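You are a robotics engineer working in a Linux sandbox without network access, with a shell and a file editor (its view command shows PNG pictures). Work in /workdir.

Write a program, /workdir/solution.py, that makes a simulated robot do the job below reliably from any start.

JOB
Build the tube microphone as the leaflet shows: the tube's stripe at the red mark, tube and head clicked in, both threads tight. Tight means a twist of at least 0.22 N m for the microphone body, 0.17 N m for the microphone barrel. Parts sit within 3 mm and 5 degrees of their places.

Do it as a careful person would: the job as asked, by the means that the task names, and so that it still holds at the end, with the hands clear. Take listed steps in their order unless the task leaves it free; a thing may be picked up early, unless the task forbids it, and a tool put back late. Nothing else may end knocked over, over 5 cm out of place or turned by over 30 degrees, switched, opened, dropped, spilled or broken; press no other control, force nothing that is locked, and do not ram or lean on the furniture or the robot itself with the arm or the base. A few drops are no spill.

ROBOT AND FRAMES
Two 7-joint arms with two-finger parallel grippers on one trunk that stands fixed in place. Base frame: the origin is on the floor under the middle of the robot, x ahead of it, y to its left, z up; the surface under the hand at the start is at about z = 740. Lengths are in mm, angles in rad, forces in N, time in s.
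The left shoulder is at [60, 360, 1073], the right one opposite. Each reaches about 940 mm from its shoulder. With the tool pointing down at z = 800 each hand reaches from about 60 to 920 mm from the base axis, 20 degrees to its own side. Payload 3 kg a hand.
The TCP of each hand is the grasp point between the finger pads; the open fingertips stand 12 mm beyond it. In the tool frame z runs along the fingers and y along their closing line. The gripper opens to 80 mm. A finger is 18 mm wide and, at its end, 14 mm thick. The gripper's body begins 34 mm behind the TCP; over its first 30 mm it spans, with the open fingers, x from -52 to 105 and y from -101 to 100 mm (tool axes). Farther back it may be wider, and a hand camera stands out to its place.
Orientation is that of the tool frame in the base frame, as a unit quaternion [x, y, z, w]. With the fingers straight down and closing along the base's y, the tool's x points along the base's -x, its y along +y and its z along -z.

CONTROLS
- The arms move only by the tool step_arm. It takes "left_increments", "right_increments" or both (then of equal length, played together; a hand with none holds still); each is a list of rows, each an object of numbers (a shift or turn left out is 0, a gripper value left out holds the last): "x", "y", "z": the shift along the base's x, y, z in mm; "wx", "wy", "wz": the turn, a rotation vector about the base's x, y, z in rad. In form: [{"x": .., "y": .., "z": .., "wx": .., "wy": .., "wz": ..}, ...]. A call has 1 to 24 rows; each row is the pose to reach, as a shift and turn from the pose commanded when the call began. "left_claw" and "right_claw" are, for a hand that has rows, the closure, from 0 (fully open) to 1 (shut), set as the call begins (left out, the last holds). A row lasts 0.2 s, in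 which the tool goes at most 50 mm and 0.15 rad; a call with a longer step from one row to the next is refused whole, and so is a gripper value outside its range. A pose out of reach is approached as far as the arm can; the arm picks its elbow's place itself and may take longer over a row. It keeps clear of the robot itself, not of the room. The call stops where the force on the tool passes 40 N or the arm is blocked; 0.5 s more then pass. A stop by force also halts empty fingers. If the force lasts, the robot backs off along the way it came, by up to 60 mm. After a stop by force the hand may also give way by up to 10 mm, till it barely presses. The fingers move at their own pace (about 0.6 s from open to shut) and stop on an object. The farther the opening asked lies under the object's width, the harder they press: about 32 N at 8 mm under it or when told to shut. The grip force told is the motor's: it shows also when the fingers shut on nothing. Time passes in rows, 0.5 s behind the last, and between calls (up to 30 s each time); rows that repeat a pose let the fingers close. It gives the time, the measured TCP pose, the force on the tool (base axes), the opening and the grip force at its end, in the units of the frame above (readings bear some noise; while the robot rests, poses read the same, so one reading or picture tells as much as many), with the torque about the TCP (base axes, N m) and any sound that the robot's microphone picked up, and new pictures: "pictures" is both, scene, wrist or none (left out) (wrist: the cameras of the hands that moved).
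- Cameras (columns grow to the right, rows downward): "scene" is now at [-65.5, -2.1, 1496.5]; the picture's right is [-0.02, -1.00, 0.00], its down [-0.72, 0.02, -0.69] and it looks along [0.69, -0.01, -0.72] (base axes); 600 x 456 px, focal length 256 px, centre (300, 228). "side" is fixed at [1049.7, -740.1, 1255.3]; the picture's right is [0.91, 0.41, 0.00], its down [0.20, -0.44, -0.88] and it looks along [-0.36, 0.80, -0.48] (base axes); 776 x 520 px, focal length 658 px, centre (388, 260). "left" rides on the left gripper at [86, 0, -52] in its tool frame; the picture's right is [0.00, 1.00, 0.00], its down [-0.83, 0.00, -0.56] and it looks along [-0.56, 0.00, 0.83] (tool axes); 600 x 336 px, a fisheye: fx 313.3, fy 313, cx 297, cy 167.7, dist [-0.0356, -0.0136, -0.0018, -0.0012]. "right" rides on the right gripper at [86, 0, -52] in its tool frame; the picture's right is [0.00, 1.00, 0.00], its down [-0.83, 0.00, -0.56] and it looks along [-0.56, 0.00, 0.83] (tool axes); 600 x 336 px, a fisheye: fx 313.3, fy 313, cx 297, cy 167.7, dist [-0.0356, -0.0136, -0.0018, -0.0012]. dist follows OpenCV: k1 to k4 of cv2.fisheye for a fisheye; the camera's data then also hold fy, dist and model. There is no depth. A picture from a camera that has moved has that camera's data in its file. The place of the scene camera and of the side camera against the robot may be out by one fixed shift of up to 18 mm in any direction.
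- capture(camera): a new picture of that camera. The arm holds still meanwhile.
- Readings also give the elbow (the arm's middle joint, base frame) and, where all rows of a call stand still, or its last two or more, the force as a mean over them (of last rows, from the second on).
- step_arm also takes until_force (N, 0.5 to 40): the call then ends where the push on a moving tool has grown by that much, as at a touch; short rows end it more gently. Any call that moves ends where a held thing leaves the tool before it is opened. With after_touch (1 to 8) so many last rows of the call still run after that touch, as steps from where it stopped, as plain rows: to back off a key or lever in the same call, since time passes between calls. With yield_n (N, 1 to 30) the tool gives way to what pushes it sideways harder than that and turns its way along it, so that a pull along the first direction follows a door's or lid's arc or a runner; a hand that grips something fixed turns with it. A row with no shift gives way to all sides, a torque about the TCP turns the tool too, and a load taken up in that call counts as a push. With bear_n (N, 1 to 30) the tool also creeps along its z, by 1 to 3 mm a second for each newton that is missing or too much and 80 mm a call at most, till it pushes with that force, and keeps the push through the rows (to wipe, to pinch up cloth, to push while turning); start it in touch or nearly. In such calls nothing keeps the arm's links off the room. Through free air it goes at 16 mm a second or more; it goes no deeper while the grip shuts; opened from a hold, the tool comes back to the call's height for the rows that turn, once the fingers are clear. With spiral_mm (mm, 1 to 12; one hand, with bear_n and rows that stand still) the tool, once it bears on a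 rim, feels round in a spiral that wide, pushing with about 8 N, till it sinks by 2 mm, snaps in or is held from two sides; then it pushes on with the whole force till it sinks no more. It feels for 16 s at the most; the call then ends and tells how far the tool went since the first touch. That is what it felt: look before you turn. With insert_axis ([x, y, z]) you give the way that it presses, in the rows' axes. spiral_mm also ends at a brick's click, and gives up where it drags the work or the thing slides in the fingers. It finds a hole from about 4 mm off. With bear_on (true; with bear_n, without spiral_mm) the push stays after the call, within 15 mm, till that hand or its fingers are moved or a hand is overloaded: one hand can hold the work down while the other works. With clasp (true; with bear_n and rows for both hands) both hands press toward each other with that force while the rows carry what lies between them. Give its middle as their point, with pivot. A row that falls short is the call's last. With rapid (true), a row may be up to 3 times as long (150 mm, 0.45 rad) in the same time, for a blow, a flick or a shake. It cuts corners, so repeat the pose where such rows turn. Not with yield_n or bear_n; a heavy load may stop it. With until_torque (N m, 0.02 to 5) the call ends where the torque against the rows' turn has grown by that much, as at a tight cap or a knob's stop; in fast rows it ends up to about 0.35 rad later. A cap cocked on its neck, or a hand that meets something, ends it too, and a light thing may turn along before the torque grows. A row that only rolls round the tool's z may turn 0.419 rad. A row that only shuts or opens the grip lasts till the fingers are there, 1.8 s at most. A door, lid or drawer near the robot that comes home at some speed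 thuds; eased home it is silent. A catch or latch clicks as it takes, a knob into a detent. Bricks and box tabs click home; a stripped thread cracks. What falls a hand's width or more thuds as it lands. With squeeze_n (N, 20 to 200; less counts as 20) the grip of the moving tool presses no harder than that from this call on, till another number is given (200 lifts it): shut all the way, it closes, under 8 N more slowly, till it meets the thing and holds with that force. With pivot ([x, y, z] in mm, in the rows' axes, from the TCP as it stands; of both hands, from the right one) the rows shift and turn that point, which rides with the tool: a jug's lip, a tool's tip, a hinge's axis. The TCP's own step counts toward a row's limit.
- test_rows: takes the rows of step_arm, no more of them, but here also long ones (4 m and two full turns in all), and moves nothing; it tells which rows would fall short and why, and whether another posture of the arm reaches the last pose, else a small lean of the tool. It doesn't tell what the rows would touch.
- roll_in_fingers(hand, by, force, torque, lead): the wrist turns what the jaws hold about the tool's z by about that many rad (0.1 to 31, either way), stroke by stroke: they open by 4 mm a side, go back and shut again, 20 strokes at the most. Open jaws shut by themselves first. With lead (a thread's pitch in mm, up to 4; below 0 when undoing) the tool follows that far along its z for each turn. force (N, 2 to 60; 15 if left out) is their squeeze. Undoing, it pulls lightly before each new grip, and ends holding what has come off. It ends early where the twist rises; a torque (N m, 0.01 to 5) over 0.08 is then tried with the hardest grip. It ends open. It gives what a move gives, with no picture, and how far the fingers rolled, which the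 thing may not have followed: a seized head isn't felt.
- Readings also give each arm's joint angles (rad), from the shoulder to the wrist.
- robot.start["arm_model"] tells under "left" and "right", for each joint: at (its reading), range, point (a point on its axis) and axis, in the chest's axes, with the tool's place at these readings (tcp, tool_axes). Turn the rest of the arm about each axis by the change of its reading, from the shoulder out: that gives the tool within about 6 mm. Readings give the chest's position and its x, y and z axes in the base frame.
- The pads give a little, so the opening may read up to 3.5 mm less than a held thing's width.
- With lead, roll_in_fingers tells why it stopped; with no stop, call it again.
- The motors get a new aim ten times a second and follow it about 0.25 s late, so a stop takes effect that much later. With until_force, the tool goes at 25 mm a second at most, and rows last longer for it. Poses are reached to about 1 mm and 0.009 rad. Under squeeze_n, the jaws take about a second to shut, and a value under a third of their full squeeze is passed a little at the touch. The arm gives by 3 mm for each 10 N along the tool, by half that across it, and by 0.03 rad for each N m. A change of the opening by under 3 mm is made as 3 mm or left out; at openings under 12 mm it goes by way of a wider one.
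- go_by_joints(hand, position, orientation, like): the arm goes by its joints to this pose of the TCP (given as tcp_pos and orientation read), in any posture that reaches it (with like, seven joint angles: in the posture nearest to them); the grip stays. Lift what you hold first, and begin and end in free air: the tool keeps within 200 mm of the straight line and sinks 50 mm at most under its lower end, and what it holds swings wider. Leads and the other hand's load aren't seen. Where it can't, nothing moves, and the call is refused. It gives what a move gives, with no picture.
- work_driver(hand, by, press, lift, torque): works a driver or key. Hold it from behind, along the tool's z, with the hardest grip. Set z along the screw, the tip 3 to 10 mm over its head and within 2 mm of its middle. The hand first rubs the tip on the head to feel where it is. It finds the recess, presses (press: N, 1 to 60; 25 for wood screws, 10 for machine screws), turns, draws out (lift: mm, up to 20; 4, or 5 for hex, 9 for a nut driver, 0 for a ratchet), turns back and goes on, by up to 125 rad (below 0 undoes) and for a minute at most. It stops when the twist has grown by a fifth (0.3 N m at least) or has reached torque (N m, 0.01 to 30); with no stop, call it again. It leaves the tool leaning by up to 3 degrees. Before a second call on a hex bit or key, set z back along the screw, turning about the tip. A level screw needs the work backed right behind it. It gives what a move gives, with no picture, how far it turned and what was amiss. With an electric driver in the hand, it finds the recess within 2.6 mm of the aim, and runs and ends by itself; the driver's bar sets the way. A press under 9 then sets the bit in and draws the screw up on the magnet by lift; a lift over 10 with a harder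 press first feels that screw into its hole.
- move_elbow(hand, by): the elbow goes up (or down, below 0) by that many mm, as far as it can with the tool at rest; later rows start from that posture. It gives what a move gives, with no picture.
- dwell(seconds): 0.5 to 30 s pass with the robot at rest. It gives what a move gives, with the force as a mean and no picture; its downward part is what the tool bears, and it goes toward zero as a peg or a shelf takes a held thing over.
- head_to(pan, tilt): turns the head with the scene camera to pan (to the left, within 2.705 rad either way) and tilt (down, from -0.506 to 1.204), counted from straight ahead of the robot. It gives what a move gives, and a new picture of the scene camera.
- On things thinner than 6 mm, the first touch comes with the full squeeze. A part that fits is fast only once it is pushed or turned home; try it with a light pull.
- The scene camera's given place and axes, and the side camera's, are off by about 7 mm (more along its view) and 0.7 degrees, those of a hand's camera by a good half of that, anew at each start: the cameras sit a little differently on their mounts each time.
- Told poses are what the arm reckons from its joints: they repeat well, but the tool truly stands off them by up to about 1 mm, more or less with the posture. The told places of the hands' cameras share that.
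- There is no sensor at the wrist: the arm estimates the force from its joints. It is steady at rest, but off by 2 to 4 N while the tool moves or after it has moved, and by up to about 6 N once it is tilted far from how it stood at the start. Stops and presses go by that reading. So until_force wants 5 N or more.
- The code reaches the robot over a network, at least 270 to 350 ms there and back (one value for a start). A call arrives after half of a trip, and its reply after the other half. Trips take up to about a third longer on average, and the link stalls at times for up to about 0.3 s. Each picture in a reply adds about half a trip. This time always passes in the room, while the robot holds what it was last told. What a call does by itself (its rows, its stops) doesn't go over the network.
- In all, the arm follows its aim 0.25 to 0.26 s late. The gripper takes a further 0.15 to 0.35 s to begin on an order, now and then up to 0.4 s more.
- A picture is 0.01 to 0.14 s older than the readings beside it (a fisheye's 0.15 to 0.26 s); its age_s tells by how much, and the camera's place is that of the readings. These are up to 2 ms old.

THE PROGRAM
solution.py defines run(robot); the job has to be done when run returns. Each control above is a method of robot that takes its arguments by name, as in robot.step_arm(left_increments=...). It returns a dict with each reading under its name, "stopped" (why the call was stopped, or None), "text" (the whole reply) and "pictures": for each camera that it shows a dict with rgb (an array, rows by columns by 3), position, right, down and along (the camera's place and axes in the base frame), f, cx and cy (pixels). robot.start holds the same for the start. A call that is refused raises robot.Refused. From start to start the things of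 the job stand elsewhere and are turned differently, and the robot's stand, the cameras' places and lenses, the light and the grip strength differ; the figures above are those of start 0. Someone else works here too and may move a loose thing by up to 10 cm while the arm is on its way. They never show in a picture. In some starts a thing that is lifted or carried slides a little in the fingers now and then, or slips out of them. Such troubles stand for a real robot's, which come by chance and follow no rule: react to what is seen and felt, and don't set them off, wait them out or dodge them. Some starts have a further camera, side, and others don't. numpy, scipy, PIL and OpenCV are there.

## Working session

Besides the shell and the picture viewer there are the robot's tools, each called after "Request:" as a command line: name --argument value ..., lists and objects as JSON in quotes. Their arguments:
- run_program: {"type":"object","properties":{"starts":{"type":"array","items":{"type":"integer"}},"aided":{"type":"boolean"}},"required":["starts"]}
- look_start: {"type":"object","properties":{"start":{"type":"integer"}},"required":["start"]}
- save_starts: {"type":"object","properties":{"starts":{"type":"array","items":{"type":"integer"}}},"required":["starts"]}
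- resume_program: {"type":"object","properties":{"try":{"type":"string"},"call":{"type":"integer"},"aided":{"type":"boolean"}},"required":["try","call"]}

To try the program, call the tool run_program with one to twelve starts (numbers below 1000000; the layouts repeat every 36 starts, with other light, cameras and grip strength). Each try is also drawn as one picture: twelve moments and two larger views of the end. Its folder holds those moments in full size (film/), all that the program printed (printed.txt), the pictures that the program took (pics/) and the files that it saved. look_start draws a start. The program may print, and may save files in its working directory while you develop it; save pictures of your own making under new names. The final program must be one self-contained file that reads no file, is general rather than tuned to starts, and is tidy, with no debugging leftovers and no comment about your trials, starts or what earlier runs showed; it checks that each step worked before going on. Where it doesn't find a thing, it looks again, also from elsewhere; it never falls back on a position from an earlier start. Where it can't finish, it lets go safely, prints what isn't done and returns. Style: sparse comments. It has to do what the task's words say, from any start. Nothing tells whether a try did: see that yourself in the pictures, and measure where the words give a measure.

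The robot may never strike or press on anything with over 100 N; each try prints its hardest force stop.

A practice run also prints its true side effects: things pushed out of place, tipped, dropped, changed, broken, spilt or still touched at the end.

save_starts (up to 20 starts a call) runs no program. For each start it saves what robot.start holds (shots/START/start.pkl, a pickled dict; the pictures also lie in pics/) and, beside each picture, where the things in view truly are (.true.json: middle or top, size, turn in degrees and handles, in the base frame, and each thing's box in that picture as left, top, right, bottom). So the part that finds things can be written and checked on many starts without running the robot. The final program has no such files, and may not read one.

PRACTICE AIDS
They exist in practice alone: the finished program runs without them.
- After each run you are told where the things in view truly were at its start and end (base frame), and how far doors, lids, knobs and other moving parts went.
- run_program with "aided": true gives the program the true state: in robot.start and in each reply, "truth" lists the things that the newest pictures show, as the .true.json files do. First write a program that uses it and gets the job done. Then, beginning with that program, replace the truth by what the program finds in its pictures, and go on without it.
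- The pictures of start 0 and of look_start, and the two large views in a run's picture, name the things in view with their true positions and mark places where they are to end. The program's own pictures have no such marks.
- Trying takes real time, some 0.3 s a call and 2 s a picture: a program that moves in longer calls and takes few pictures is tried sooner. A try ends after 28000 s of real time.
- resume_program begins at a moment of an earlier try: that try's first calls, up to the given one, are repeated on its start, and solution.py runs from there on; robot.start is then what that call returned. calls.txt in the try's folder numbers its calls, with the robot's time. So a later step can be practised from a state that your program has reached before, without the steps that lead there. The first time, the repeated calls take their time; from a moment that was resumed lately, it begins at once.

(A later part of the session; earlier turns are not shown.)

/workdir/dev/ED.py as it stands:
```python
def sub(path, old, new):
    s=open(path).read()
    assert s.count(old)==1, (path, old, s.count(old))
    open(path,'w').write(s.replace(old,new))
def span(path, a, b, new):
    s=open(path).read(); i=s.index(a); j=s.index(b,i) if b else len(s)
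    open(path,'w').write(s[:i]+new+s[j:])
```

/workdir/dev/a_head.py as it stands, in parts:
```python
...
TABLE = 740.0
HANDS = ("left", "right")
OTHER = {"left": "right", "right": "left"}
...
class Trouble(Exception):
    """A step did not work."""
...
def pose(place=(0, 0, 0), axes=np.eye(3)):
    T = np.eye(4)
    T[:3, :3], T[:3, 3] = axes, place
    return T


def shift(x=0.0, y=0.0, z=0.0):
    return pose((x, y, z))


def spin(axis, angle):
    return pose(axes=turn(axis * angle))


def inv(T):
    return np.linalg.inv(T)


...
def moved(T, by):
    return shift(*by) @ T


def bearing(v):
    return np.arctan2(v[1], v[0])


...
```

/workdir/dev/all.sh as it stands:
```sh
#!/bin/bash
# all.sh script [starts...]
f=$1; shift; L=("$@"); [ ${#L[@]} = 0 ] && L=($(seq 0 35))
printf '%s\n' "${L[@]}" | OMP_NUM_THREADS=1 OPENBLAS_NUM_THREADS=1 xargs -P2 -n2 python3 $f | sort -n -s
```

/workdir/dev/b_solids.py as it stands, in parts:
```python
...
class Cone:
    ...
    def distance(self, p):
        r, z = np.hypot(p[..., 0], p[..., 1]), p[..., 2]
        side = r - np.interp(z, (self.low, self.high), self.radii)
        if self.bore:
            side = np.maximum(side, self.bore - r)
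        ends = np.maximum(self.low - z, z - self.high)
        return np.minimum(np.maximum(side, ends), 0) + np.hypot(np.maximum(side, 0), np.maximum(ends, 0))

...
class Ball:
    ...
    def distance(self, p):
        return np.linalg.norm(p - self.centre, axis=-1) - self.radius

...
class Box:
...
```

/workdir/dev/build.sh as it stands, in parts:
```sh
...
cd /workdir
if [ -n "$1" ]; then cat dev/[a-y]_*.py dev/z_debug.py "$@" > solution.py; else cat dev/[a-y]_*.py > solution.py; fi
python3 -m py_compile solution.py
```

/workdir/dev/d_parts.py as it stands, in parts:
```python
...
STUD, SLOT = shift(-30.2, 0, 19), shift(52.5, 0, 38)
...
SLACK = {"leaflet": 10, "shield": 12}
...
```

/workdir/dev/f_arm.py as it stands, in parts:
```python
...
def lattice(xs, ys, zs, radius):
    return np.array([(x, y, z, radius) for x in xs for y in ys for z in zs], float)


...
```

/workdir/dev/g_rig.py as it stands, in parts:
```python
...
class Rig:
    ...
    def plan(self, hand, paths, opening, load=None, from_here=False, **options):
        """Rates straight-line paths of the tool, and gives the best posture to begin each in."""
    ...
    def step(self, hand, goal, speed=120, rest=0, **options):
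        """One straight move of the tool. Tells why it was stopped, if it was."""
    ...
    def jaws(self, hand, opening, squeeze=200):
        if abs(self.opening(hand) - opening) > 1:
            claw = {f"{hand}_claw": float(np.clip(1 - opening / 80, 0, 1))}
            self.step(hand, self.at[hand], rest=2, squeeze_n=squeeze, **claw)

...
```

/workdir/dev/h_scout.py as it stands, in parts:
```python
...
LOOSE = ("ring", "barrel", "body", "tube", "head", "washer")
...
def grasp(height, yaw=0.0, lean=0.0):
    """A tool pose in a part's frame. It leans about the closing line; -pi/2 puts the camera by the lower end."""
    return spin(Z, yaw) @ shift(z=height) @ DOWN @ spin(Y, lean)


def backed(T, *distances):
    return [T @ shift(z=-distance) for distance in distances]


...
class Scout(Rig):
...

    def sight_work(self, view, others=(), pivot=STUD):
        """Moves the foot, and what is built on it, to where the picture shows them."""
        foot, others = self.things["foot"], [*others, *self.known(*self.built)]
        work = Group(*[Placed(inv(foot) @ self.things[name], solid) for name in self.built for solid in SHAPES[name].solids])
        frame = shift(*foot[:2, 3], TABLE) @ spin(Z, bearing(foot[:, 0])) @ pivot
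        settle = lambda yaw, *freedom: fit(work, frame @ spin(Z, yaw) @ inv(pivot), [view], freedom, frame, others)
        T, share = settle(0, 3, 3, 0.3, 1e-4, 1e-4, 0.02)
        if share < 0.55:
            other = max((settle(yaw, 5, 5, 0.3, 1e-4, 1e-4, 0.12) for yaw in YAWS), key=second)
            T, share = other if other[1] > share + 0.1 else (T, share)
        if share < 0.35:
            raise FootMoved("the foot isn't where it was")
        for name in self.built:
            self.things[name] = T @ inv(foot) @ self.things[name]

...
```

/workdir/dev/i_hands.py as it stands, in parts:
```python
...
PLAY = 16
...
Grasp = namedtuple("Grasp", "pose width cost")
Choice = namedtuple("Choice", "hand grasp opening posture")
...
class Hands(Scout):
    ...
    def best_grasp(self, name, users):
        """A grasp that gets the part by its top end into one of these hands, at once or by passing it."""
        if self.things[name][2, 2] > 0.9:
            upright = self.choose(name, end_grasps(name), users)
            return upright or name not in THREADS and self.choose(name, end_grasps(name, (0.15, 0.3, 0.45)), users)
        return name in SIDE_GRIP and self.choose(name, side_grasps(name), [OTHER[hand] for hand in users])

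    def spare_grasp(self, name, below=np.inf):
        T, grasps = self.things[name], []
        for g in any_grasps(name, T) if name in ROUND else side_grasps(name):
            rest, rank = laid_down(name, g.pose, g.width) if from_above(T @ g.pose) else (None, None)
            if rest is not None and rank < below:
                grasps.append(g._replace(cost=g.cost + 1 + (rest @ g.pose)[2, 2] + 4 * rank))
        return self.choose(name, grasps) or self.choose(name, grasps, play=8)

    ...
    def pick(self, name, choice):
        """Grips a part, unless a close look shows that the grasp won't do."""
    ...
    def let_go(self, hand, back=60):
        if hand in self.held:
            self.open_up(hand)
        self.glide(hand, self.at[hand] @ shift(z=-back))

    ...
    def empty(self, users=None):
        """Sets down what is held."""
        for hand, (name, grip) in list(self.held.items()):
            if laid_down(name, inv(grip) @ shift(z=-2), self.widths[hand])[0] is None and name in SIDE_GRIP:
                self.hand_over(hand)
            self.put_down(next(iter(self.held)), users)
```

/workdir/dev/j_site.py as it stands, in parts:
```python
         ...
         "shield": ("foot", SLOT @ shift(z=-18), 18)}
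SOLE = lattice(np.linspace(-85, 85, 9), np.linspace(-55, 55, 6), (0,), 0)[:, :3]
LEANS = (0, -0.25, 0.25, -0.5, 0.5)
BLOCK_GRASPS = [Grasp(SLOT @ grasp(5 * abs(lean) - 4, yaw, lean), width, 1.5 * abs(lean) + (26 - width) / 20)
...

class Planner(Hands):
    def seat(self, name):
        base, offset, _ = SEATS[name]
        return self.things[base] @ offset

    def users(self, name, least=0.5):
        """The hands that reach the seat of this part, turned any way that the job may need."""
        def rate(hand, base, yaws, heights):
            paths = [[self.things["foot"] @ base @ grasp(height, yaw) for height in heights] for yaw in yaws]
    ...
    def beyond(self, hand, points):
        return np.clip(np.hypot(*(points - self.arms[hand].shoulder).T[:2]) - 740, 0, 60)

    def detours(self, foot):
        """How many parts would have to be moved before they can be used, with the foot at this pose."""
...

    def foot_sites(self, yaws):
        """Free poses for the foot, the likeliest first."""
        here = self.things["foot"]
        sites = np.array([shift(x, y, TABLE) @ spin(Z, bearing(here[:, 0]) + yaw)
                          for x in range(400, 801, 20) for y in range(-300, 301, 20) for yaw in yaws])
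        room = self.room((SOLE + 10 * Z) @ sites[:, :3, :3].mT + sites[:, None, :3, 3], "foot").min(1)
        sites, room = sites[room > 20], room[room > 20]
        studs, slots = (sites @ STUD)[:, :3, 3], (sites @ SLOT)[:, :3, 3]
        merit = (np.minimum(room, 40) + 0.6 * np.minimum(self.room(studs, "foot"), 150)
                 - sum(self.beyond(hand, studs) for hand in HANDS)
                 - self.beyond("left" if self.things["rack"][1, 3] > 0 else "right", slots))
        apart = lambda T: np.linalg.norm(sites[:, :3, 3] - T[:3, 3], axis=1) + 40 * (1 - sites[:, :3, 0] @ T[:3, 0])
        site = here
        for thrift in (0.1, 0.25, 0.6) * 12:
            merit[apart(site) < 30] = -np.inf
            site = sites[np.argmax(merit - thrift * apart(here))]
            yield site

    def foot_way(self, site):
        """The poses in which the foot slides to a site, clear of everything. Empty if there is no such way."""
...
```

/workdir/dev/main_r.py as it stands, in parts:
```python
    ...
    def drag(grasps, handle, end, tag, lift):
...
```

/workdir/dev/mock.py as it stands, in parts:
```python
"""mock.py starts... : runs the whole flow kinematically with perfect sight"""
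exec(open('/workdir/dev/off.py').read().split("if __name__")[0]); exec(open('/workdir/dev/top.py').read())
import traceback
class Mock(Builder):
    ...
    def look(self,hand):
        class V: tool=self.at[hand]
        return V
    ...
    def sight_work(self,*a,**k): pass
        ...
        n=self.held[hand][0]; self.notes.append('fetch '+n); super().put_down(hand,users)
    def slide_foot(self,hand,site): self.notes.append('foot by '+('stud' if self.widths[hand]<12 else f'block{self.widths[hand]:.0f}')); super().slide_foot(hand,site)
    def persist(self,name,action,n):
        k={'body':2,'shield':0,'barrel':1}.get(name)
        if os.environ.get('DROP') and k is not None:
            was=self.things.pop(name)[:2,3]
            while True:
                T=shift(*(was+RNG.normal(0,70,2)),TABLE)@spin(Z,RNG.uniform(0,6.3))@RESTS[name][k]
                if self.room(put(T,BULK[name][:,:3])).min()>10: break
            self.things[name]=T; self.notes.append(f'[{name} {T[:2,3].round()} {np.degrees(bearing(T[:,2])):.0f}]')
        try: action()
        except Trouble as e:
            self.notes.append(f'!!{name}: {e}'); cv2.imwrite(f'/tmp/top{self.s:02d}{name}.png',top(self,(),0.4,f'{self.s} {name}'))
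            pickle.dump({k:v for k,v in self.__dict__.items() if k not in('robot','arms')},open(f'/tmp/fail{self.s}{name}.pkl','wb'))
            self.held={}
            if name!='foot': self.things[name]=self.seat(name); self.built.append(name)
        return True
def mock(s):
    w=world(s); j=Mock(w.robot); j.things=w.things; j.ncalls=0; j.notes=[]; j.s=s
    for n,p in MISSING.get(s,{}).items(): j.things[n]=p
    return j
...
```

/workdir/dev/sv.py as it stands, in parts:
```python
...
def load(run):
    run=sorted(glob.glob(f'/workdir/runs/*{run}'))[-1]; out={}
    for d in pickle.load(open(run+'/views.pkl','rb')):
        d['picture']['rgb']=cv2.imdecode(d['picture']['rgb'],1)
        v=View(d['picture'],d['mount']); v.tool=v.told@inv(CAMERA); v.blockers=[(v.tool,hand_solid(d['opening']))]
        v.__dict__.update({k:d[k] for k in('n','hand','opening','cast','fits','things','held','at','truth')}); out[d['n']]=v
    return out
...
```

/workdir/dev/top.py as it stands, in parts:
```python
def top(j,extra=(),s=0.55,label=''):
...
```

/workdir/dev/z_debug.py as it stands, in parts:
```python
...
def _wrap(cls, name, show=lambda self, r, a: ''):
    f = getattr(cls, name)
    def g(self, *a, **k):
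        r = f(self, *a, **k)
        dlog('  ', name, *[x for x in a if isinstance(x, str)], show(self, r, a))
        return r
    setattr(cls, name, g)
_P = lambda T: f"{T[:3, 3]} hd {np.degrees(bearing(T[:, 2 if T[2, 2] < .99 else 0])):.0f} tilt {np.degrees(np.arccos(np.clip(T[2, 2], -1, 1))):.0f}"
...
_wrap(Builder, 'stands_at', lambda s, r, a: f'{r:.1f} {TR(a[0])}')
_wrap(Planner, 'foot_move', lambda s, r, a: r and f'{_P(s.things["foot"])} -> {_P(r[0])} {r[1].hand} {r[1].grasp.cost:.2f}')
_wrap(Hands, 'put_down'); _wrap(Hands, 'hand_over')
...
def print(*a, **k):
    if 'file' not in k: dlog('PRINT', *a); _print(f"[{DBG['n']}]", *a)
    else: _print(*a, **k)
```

```bash
cd /workdir/dev; cat > /tmp/e.py <<'EOF'
import sys; sys.path.insert(0,'/workdir/dev')
from ED import *
span('j_site.py','LEANS = (0, -0.25','class Planner','''

def foot_grasps(handle, height, width, closing):
    return [Grasp(handle @ grasp(height + 5 * abs(lean), closing + flip, lean), width, 1.5 * abs(lean))
            for flip in (0, np.pi) for lean in (0, -0.25, 0.25, -0.5, 0.5)]


def swivel(x, angle):
    return shift(x) @ spin(Z, angle) @ shift(-x)


# The heavy foot slips unless it is dragged along the fingers' closing line: lengthwise, or sideways, which swivels it.
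Drag = namedtuple("Drag", "grasps stride cost")
DRAGS = [*(Drag(foot_grasps(SLOT, -4, 26, 0), swivel(-72, angle), 0.2) for angle in (-0.15, 0.15)),
         *(Drag(foot_grasps(SLOT, -4, 18, np.pi / 2), shift(length), 0.2) for length in (-18, 18)),
         *(Drag(foot_grasps(STUD, 14, 10, 0), swivel(122, angle), 0.35) for angle in (-0.12, 0.12)),
         Drag(foot_grasps(STUD, 14, 10, np.pi / 2), shift(-18), 0.3)]
Leg = namedtuple("Leg", "drag way")
LIFT = 3  # keeps the foot's edge from digging in


''')
s=open('j_site.py').read()
i=s.index('    def foot_sites')
s=s[:i]+'''    def foot_way(self, start, drag, strides=12):
        """The poses that a drag takes the foot through, as far as it stays on the mat and clear of everything."""
        way = start @ np.array([np.linalg.matrix_power(drag.stride, k) for k in range(strides + 1)])
        room = np.minimum(self.room(soles(way), "foot"), -MAT.distance(soles(way))).min(1)
        return way[np.logical_and.accumulate(room > min(room[0] - 1, 14))]

    def foot_legs(self, start):
        ways = [Leg(drag, self.foot_way(start, drag)) for drag in DRAGS]
        return [Leg(drag, way[:end + 1]) for drag, way in ways for end in range(1, len(way))]

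    def foot_grasp(self, drag, way):
        options, opening = [], drag.grasps[0].width + PLAY
        paths = [[*backed(way[0] @ g.pose, 80, 0), *way[2::2] @ g.pose, *backed(way[-1] @ g.pose, 0, 60)] for g in drag.grasps]
        for hand in HANDS:
            scores, postures = self.plan(hand, paths, opening, skip=(OTHER[hand], "foot"))
            options += [(Choice(hand, g, opening, q), score - g.cost)
                        for score, g, q in zip(scores, drag.grasps, postures) if score > -np.inf]
        return max(options, key=second)[0] if options else None

    def foot_courses(self):
        """Courses of one or two legs that end at different sites, the likeliest first, each with its cost."""
        firsts = [leg for leg in self.foot_legs(self.things["foot"]) if self.foot_grasp(*leg)]
        courses = [[leg] for leg in firsts] + [[leg, then] for leg in firsts for then in self.foot_legs(leg.way[-1])]
        if not courses:
            return
        costs = np.array([sum(drag.cost + 0.01 * len(way) for drag, way in course) for course in courses])
        sites = np.array([course[-1].way[-1] for course in courses])
        studs, slots = (sites @ STUD)[:, :3, 3], (sites @ SLOT)[:, :3, 3]
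        merit = (np.minimum(self.room(soles(sites), "foot").min(1), 40) + 0.6 * np.minimum(self.room(studs, "foot"), 150)
                 - sum(self.beyond(hand, studs) for hand in HANDS)
                 - self.beyond("left" if self.things["rack"][1, 3] > 0 else "right", slots))
        for thrift in (20, 60, 150) * 12:
            k = np.argmax(merit - thrift * costs)
            apart = np.linalg.norm(sites[:, :3, 3] - sites[k, :3, 3], axis=1) + 40 * (1 - sites[:, :3, 0] @ sites[k, :3, 0])
            if merit[k] > -np.inf and self.foot_grasp(*courses[k][-1]):
                merit[apart < 25] = -np.inf
                yield courses[k], costs[k]
            else:
                merit[apart < 10] = -np.inf

    def foot_course(self):
        """The legs that bring the foot to a better site, if there is one."""
        needed = sum(name in self.things and not self.best_grasp(name, HANDS) for name in LOOSE)
        least, best = self.detours(self.things["foot"]), []
        for course, cost in self.foot_courses() if least > needed else ():
            cost += self.detours(course[-1].way[-1]) if cost + needed < least else np.inf
            if cost < least:
                least, best = cost, course
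        return best

    def drag_foot(self, drag, strides):
        choice = self.foot_grasp(drag, self.foot_way(self.things["foot"], drag, strides))
        if not choice or not self.pick("foot", choice):
            return False
        hand, G = choice.hand, choice.grasp.pose
        self.things["foot"] = self.at[hand] @ inv(G)
        try:
            for T in self.foot_way(self.things["foot"], drag, strides):
                stopped = self.step(hand, moved(T @ G, LIFT * Z), 60)
                self.things["foot"] = moved(self.at[hand], -LIFT * Z) @ inv(G)
                if stopped:
                    raise Trouble(stopped)
        finally:
            self.held.pop(hand, None)
            self.jaws(hand, choice.opening)
            self.let_go(hand)
        self.sight_work(self.look(hand), pivot=shift(*G[:3, 3]), doubt=0.5)
        return True

    def place_foot(self):
        """Brings the foot to where the hands can build on it."""
        for _ in range(5):
            course = self.foot_course()
            if not course:
                return
            self.empty()
            all(self.drag_foot(drag, len(way) - 1) for drag, way in course)
'''
s=s.replace('''SOLE = lattice(np.linspace(-85, 85, 9), np.linspace(-55, 55, 6), (0,), 0)[:, :3]
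''','''SOLE = lattice(np.linspace(-85, 85, 9), np.linspace(-55, 55, 6), (8,), 0)[:, :3]
MAT = Box((330, 900), (-380, 380), (0, 2 * TABLE))


def soles(poses):
    return SOLE @ poses[:, :3, :3].mT + poses[:, None, :3, 3]
''')
open('j_site.py','w').write(s)
sub('h_scout.py','others=(), pivot=STUD):','others=(), pivot=STUD, doubt=0.35):')
sub('h_scout.py','other[1] > share + 0.1 else (T, share)\n        if share < 0.35:','other[1] > max(share + 0.1, 0.55) else (T, share)\n        if share < doubt:')
sub('z_debug.py',"""_wrap(Planner, 'foot_move', lambda s, r, a: r and f'{_P(s.things["foot"])} -> {_P(r[0])} {r[1].hand} {r[1].grasp.cost:.2f}')""","""_wrap(Planner, 'foot_course', lambda s, r, a: f'{_P(s.things["foot"])} -> ' + str([([d is drag for d in DRAGS].index(True), len(way) - 1, _P(way[-1])) for drag, way in r]))""")
sub('mock.py',"""    def slide_foot(self,hand,site): self.notes.append('foot by '+('stud' if self.widths[hand]<12 else f'block{self.widths[hand]:.0f}')); super().slide_foot(hand,site)""","""    def drag_foot(self,drag,n): r=super().drag_foot(drag,n); self.notes.append('Bt- Bt+ Bs- Bs+ St- St+ Ss-'.split()[[d is drag for d in DRAGS].index(True)]+f'{n}'+'?'*(not r)); return r
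    def foot_course(self):
        t=time.time(); d=self.detours(self.things['foot']); r=super().foot_course(); self.notes.append(f'd{d:.1f}({time.time()-t:.0f}s)'); return r""")
sub('mock.py',"    def persist(self,name,action,n):\n","    def persist(self,name,action,n):\n        if os.environ.get('FOOT') and name!='foot': return True\n")
EOF
python3 /tmp/e.py; sed -n 1,40p j_site.py; grep -n "class Box" -A22 b_solids.py; cat top.py off.py
```

```text
# ---------------------------------------------------------------- choosing where to build

# What each part sits on, where, and how far above that it enters.
SEATS = {"washer": ("foot", STUD, 25), "body": ("foot", STUD @ shift(z=14), 11), "tube": ("body", shift(z=48), 14),
         "ring": ("tube", shift(z=16), 42), "barrel": ("body", shift(z=26), 80), "head": ("barrel", shift(z=140.4), 10),
         "shield": ("foot", SLOT @ shift(z=-18), 18)}
SOLE = lattice(np.linspace(-85, 85, 9), np.linspace(-55, 55, 6), (8,), 0)[:, :3]
MAT = Box((330, 900), (-380, 380), (0, 2 * TABLE))


def soles(poses):
    return SOLE @ poses[:, :3, :3].mT + poses[:, None, :3, 3]


def foot_grasps(handle, height, width, closing):
    return [Grasp(handle @ grasp(height + 5 * abs(lean), closing + flip, lean), width, 1.5 * abs(lean))
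            for flip in (0, np.pi) for lean in (0, -0.25, 0.25, -0.5, 0.5)]


def swivel(x, angle):
    return shift(x) @ spin(Z, angle) @ shift(-x)


# The heavy foot slips unless it is dragged along the fingers' closing line: lengthwise, or sideways, which swivels it.
Drag = namedtuple("Drag", "grasps stride cost")
DRAGS = [*(Drag(foot_grasps(SLOT, -4, 26, 0), swivel(-72, angle), 0.2) for angle in (-0.15, 0.15)),
         *(Drag(foot_grasps(SLOT, -4, 18, np.pi / 2), shift(length), 0.2) for length in (-18, 18)),
         *(Drag(foot_grasps(STUD, 14, 10, 0), swivel(122, angle), 0.35) for angle in (-0.12, 0.12)),
         Drag(foot_grasps(STUD, 14, 10, np.pi / 2), shift(-18), 0.3)]
Leg = namedtuple("Leg", "drag way")
LIFT = 3  # keeps the foot's edge from digging in


class Planner(Hands):
    def seat(self, name):
        base, offset, _ = SEATS[name]
        return self.things[base] @ offset

72:class Box:
73-    clear = False
74-
75-    def __init__(self, xs, ys, zs):
76-        self.ends = np.array([xs, ys, zs], float)
77-
78-    def distance(self, p):
79-        out = np.maximum(self.ends[:, 0] - p, p - self.ends[:, 1])
80-        return np.minimum(out.max(-1), 0) + np.linalg.norm(np.maximum(out, 0), axis=-1)
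81-
82-    def outline(self, eye, step):
83-        corner = lambda k: [self.ends[i, k >> i & 1] for i in range(3)]
84-        return join(stroke(corner(k), corner(k | 1 << i), step)
85-                    for k in range(8) for i in range(3) if not k >> i & 1)
86-
87-
88-class Placed:
89-    """A solid at a pose."""
90-
91-    def __init__(self, T, solid):
92-        self.T, self.back, self.solid, self.clear = T, inv(T), solid, solid.clear
93-
94-    def distance(self, p):
def top(j,extra=(),s=0.55,label=''):
    W,H=int(1300*s),int(800*s); im=np.full((H,W,3),255,np.uint8)
    xs=1050-np.arange(H)/s; ys=650-np.arange(W)/s
    px=lambda p:(int((650-p[1])*s),int((1050-p[0])*s))
    for h in HANDS: cv2.circle(im,px(j.arms[h].shoulder),int(745*s),(200,200,255),1)
    cols=dict(foot=(60,60,60),washer=(0,0,0),body=(0,160,200),tube=(200,0,200),ring=(0,0,255),barrel=(160,160,120),head=(255,100,0),shield=(0,120,0),rack=(80,150,220),leaflet=(210,210,210))
    for n,T in sorted(j.things.items(),key=lambda k:k[0] not in('leaflet','rack','foot')):
        for so in SHAPES[n].solids:
            so=so.solid if isinstance(so,Plain) and np.allclose(so.T,np.eye(4)) else so
            if isinstance(so,Plain): so=Placed(so.T,so.solid)
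            p=put(T,so.outline(put(inv(T),T[:3,3]+(1,1,3000)),4)[0])
            if len(p)>2: cv2.fillConvexPoly(im,cv2.convexHull(np.array([px(q) for q in p])),cols[n] if not(n=='foot' and getattr(so,'colour','')=='steel') else (255,255,255))
    for T in extra: cv2.polylines(im,[np.array([px(q) for q in put(T,rectangle((-85,85),(-55,55),0))])],True,(0,180,0),1); cv2.circle(im,px(put(T@STUD,(0,0,0))),3,(0,180,0),-1)
    cv2.putText(im,label,(5,25),0,0.8,(0,0,0),2)
    return im
exec(open('/workdir/dev/dv.py').read())
import time
class R:
    Refused=Exception
def world(s):
    r=R(); r.start=start(s); j=Hands(r); t=truth(s)
    for n in('foot','washer','ring','leaflet','body'):
        if NAMES[n] in t: j.things[n]=tpose(t[NAMES[n]])
    j.things['shield']=tpose(t[NAMES['shield']])@shift(z=2); j.things['rack']=j.things['shield']@shift(-62,0,-2)@spin(Z,np.pi)
    for n,mid,dy in(('tube',22,-61),('barrel',52,180),('head',-11,180)):
        k=t[NAMES[n]]; h=pickle.load(open('/workdir/dev/headings.pkl','rb')).get((s,n),d2r(k['yaw']+dy))
        j.things[n]=lie(*k['centre'],h,d2r(k['tilt']))@shift(z=-mid)
    return j
if __name__=='__main__':
  for s in range(int(sys.argv[1]),36,2):
    j=world(s); out=[]; t0=time.time()
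    for n in('foot','washer','body','tube','ring','barrel','head','shield'):
        c=j.choose(n,side_grasps(n) if n in SIDE_GRIP else end_grasps(n))
        if not c and n in ROUND:
            c=j.choose(n,any_grasps(n,j.things[n])); k='fetch'
            if not c: c=j.choose(n,any_grasps(n,j.things[n]),8); k='TIGHT'
            out.append(f"{n} {k} w{c.grasp.width} {c.grasp.cost:.2f}" if c else n+' NONE')
        elif not c: out.append(n+' NONE')
        elif n=='shield' and c.grasp.cost>0: out.append(f"{n} {c.grasp.cost:.2f}")
        if n!='foot': del j.things[n]
    if out: print(s,round(time.time()-t0),' | '.join(out),flush=True)
```

```bash
cd /workdir/dev; time FOOT=1 ./all.sh mock.py
```

```text
 0 12 49 d13.0(7s) | Bs+5 | d1.0(3s)
 1 10 54 d12.9(6s) | Bt-2 | Bs+3 | d0.0(2s)
 2 3 27 d0.0(2s)
 3 11 64 d13.0(7s) | Bs+9 | St+9 | d0.0(2s)
 4 8 58 d11.3(5s) | Ss-6 | Bs-3 | d0.0(2s)
 5 3 21 d1.0(2s)
 6 4 22 d0.0(3s)
 7 3 25 d0.0(2s)
 8 3 21 d0.0(2s)
 9 10 60 d11.9(6s) | Bt-5 | Bs+3 | d0.0(2s)
10 3 27 d0.0(2s)
11 3 21 d0.0(2s)
12 4 22 d1.0(3s)
13 4 23 d0.0(3s)
14 3 23 d0.0(1s)
15 17 69 d12.3(13s) | St+11 | St+6 | d3.0(2s)
16 12 48 d10.0(4s) | Bt+8 | d3.0(7s)
17 3 29 d0.0(2s)
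18 10 39 d10.0(7s) | Bt-4 | d0.0(2s)
19 11 41 d10.0(8s) | Bt+4 | d1.0(2s)
20 12 65 d13.0(8s) | Bt+8 | Bs+7 | d0.0(2s)
21 9 54 d11.0(5s) | Bs-1 | Bt-7 | d1.0(2s)
22 3 25 d2.0(2s)
23 2 28 d0.0(1s)
24 4 22 d10.0(3s)
25 3 22 d1.0(2s)
26 17 57 d2.0(13s) | Bt-2 | St-7 | d1.0(2s)
27 4 22 d0.0(3s)
28 3 21 d0.0(2s)
29 7 57 d10.0(3s) | St+3 | Bt-2 | d0.0(2s)
30 10 41 d10.0(7s) | Bs-1 | d2.0(2s)
31 12 39 d1.0(9s) | Bs+2 | d0.0(2s)
32 7 51 d11.5(4s) | Bt-9 | d3.0(1s)
33 3 25 d0.0(2s)
34 3 23 d1.0(2s)
35 11 48 d10.4(8s) | St-8 | d0.0(2s)
real	2m15.319s
user	4m14.772s
sys	0m1.515s
```

```bash
cd /workdir/dev; cat > Ttop.py <<'EOF'
import sys; A=sys.argv[1:]; sys.argv=sys.argv[:1]
exec(open('/workdir/dev/mock.py').read().split("if __name__=='__main__':\n  for s in map")[0])
ims=[top(mock(int(s)),(),0.5,s) for s in A]
while len(ims)%2: ims.append(ims[0]*0)
cv2.imwrite('/tmp/a.png',np.vstack([np.hstack(ims[i:i+2]) for i in range(0,len(ims),2)]))
EOF
python3 Ttop.py 24 21 22 15
```

```text
(no output)
```

View /tmp/a.png

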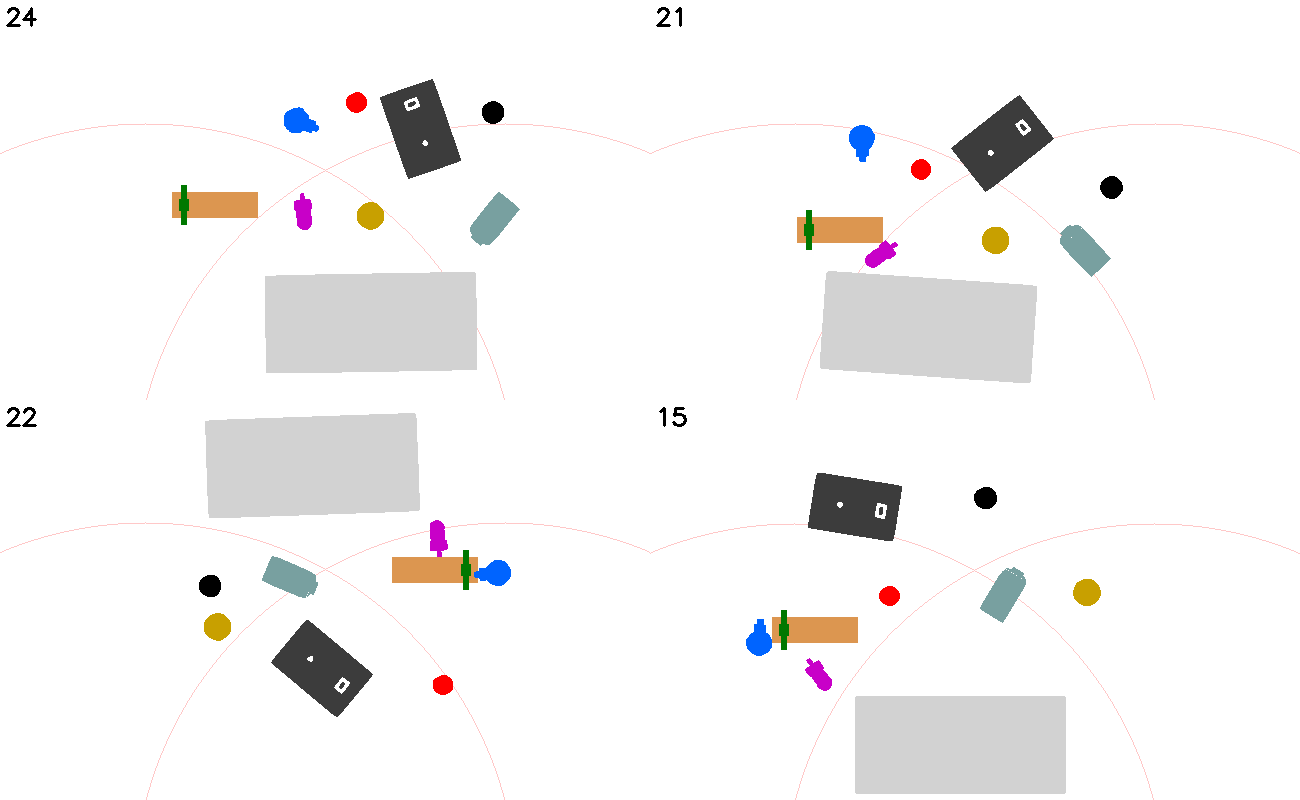

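```bash
cd /workdir/dev; cat > Ttube.py <<'EOF'
import sys; A=sys.argv[1:]; sys.argv=sys.argv[:1]
exec(open('/workdir/dev/mock.py').read().split("if __name__=='__main__':\n  for s in map")[0])
for s in map(int,A):
    j=mock(s); T=j.things['tube']; print(s,T[:3,3],np.degrees(bearing(T[:,2])), j.things['shield'][:3,3], j.things['leaflet'][:3,3])
    for n in ('washer','body','foot'): j.things.pop(n,None)
    for sl in ((10,12),(10,6),(5,12),(5,6),(0,0)):
        SLACK.update(leaflet=sl[0],shield=sl[1]); c=j.spare_grasp('tube'); print(sl, c and (c.hand,c.opening,c.grasp.width,round(c.grasp.cost,2),c.grasp.pose[:3,3],(T@c.grasp.pose)[:3,:3].T.round(2).tolist()))
EOF
python3 Ttube.py 21 22; ls /workdir/shots | tr '\n' ' '; cat /workdir/shots/22/pics/*scene*.true.json | python3 -c "
import json,sys
for t in json.load(sys.stdin): print({k:v for k,v in t.items() if k in('name','centre','size','yaw','tilt')})"
```

```text
21 [554.56 169.09 758.3 ] 125.04803878730218 [590. 332. 742.] [396.  93. 740.]
(10, 12) None
(10, 6) None
(5, 12) None
(5, 6) None
(0, 0) None
22 [ 751.2  -227.91  758.3 ] 5.001921551492087 [ 710. -282.  742.] [918.  25. 740.]
(10, 12) None
(10, 6) ('right', 41, 33, np.float64(0.28), array([-2.87,  0.77,  8.43]), [[-0.97, -0.05, 0.24], [-0.11, 0.96, -0.26], [-0.22, -0.28, -0.94]])
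(5, 12) None
(5, 6) ('right', 41, 33, np.float64(0.28), array([-2.87,  0.77,  8.43]), [[-0.97, -0.05, 0.24], [-0.11, 0.96, -0.26], [-0.22, -0.28, -0.94]])
(0, 0) ('right', 43, 27, np.float64(-0.0), array([-2.98,  0.  , 39.69]), [[-1.0, -0.09, -0.0], [-0.09, 1.0, 0.0], [0.0, 0.0, -1.0]])
0 1 10 11 12 13 14 15 16 17 18 19 2 20 21 22 23 24 25 26 27 28 29 3 30 31 32 33 34 35 4 5 6 7 8 9 Traceback (most recent call last):
  File "<string>", line 3, in <module>
    for t in json.load(sys.stdin): print({k:v for k,v in t.items() if k in('name','centre','size','yaw','tilt')})
                                                         ^^^^^^^
AttributeError: 'str' object has no attribute 'items'
```

Request:
look_start --start 22

```text
time_s: 0.0
left_tcp_pos: [484.6, 210.1, 1043.6]
left_orientation: [0.0, 1.0, 0.0, 0.0]
left_ft_force: [0.0, 0.0, 0.0]
left_moment: [0.0, 0.0, 0.0]
left_grip_width: 79.9
left_finger_force: 0.1
left_joint angles: [0.171, -0.262, 0.164, 2.429, 0.051, 0.972, 0.3]
left_elbow: [54.9, 347.1, 1399.0]
right_tcp_pos: [641.4, -209.5, 991.9]
right_orientation: [-0.001, 1.0, 0.0, 0.0]
right_ft_force: [0.0, 0.0, 0.0]
right_moment: [0.0, 0.0, 0.0]
right_grip_width: 79.9
right_finger_force: 0.0
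right_joint angles: [0.178, 0.237, 0.08, 1.97, -0.023, 0.934, 0.269]
right_elbow: [211.2, -325.9, 1361.0]
chest position: [0.1, -0.1, 1073.0]
chest axes: [[1.0, 0.0004, 0.0], [-0.0004, 1.0, 0.0], [0.0, 0.0, 1.0]]
head pan, tilt: [-0.093, 0.799]
pictures: runs/037_start22/pics/000_scene.png, runs/037_start22/pics/000_right.png, runs/037_start22/pics/000_left.png, runs/037_start22/pics/000_side.png
```

```bash
cd /workdir; python3 - <<'EOF'
import cv2,numpy as np,glob
ims=[]
for s in (21,22):
    for c in ('side','scene'):
        f=glob.glob(f'shots/{s}/pics/*_{c}.png')
        if f:
            im=cv2.imread(f[0]); ims.append(cv2.resize(im,(776,int(776*im.shape[0]/im.shape[1])))[:520])
        else: ims.append(np.zeros((520,776,3),np.uint8))
cv2.imwrite('/tmp/a.png',np.vstack([np.hstack(ims[:2]),np.hstack(ims[2:])]))
import json
for s in (21,22):
  d=json.load(open(glob.glob(f'shots/{s}/pics/*scene*.true.json')[0]))
  L=d if isinstance(d,list) else next(v for v in d.values() if isinstance(v,list))
  for t in L: print(s,{k:v for k,v in t.items() if k in('name','centre','size','yaw','tilt')})
EOF
```

```text
21 {'name': 'microphone foot', 'centre': [763.0, -55.0, 762.0], 'size': [170.0, 110.0, 45.0], 'yaw': -52.0, 'tilt': 0}
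21 {'name': 'shock washer', 'centre': [675.0, -273.0, 747.0], 'size': [42.0, 42.0, 14.0], 'yaw': -131.0, 'tilt': 0}
21 {'name': 'tube damper ring', 'centre': [711.0, 108.0, 746.0], 'size': [38.0, 38.0, 12.0], 'yaw': -103.0, 'tilt': 0}
21 {'name': 'pop shield', 'centre': [590.0, 332.0, 852.0], 'size': [18.0, 80.0, 220.0], 'yaw': 90.0, 'tilt': 0}
21 {'name': 'microphone body', 'centre': [569.0, -41.0, 764.0], 'size': [52.0, 52.0, 48.0], 'yaw': 26.0, 'tilt': 0}
21 {'name': 'microphone tube', 'centre': [542.0, 187.0, 756.0], 'size': [33.0, 33.0, 72.0], 'yaw': 150.0, 'tilt': 96}
21 {'name': 'microphone barrel', 'centre': [553.0, -216.0, 766.0], 'size': [52.0, 52.0, 104.0], 'yaw': -137.0, 'tilt': 90}
21 {'name': 'capsule head', 'centre': [763.0, 226.0, 765.0], 'size': [50.0, 50.0, 71.0], 'yaw': -177.0, 'tilt': 90}
21 {'name': 'leaflet', 'centre': [396.0, 93.0, 873.0], 'size': [420.0, 193.0, 265.0], 'yaw': 86.0, 'tilt': 0}
22 {'name': 'microphone foot', 'centre': [513.0, 6.0, 762.0], 'size': [170.0, 110.0, 45.0], 'yaw': -130.0, 'tilt': 0}
22 {'name': 'shock washer', 'centre': [678.0, 230.0, 747.0], 'size': [42.0, 42.0, 14.0], 'yaw': 3.0, 'tilt': 0}
22 {'name': 'tube damper ring', 'centre': [480.0, -236.0, 746.0], 'size': [38.0, 38.0, 12.0], 'yaw': 83.0, 'tilt': 0}
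22 {'name': 'pop shield', 'centre': [710.0, -282.0, 852.0], 'size': [18.0, 80.0, 220.0], 'yaw': -90.0, 'tilt': 0}
22 {'name': 'microphone body', 'centre': [596.0, 215.0, 764.0], 'size': [52.0, 52.0, 48.0], 'yaw': 162.0, 'tilt': 0}
22 {'name': 'microphone tube', 'centre': [773.0, -226.0, 756.0], 'size': [33.0, 33.0, 72.0], 'yaw': -16.0, 'tilt': 96}
22 {'name': 'microphone barrel', 'centre': [693.0, 67.0, 766.0], 'size': [52.0, 52.0, 104.0], 'yaw': 67.0, 'tilt': 90}
22 {'name': 'capsule head', 'centre': [703.0, -335.0, 765.0], 'size': [50.0, 50.0, 71.0], 'yaw': -89.0, 'tilt': 91}
22 {'name': 'leaflet', 'centre': [918.0, 25.0, 873.0], 'size': [420.0, 193.0, 265.0], 'yaw': -88.0, 'tilt': 0}
```

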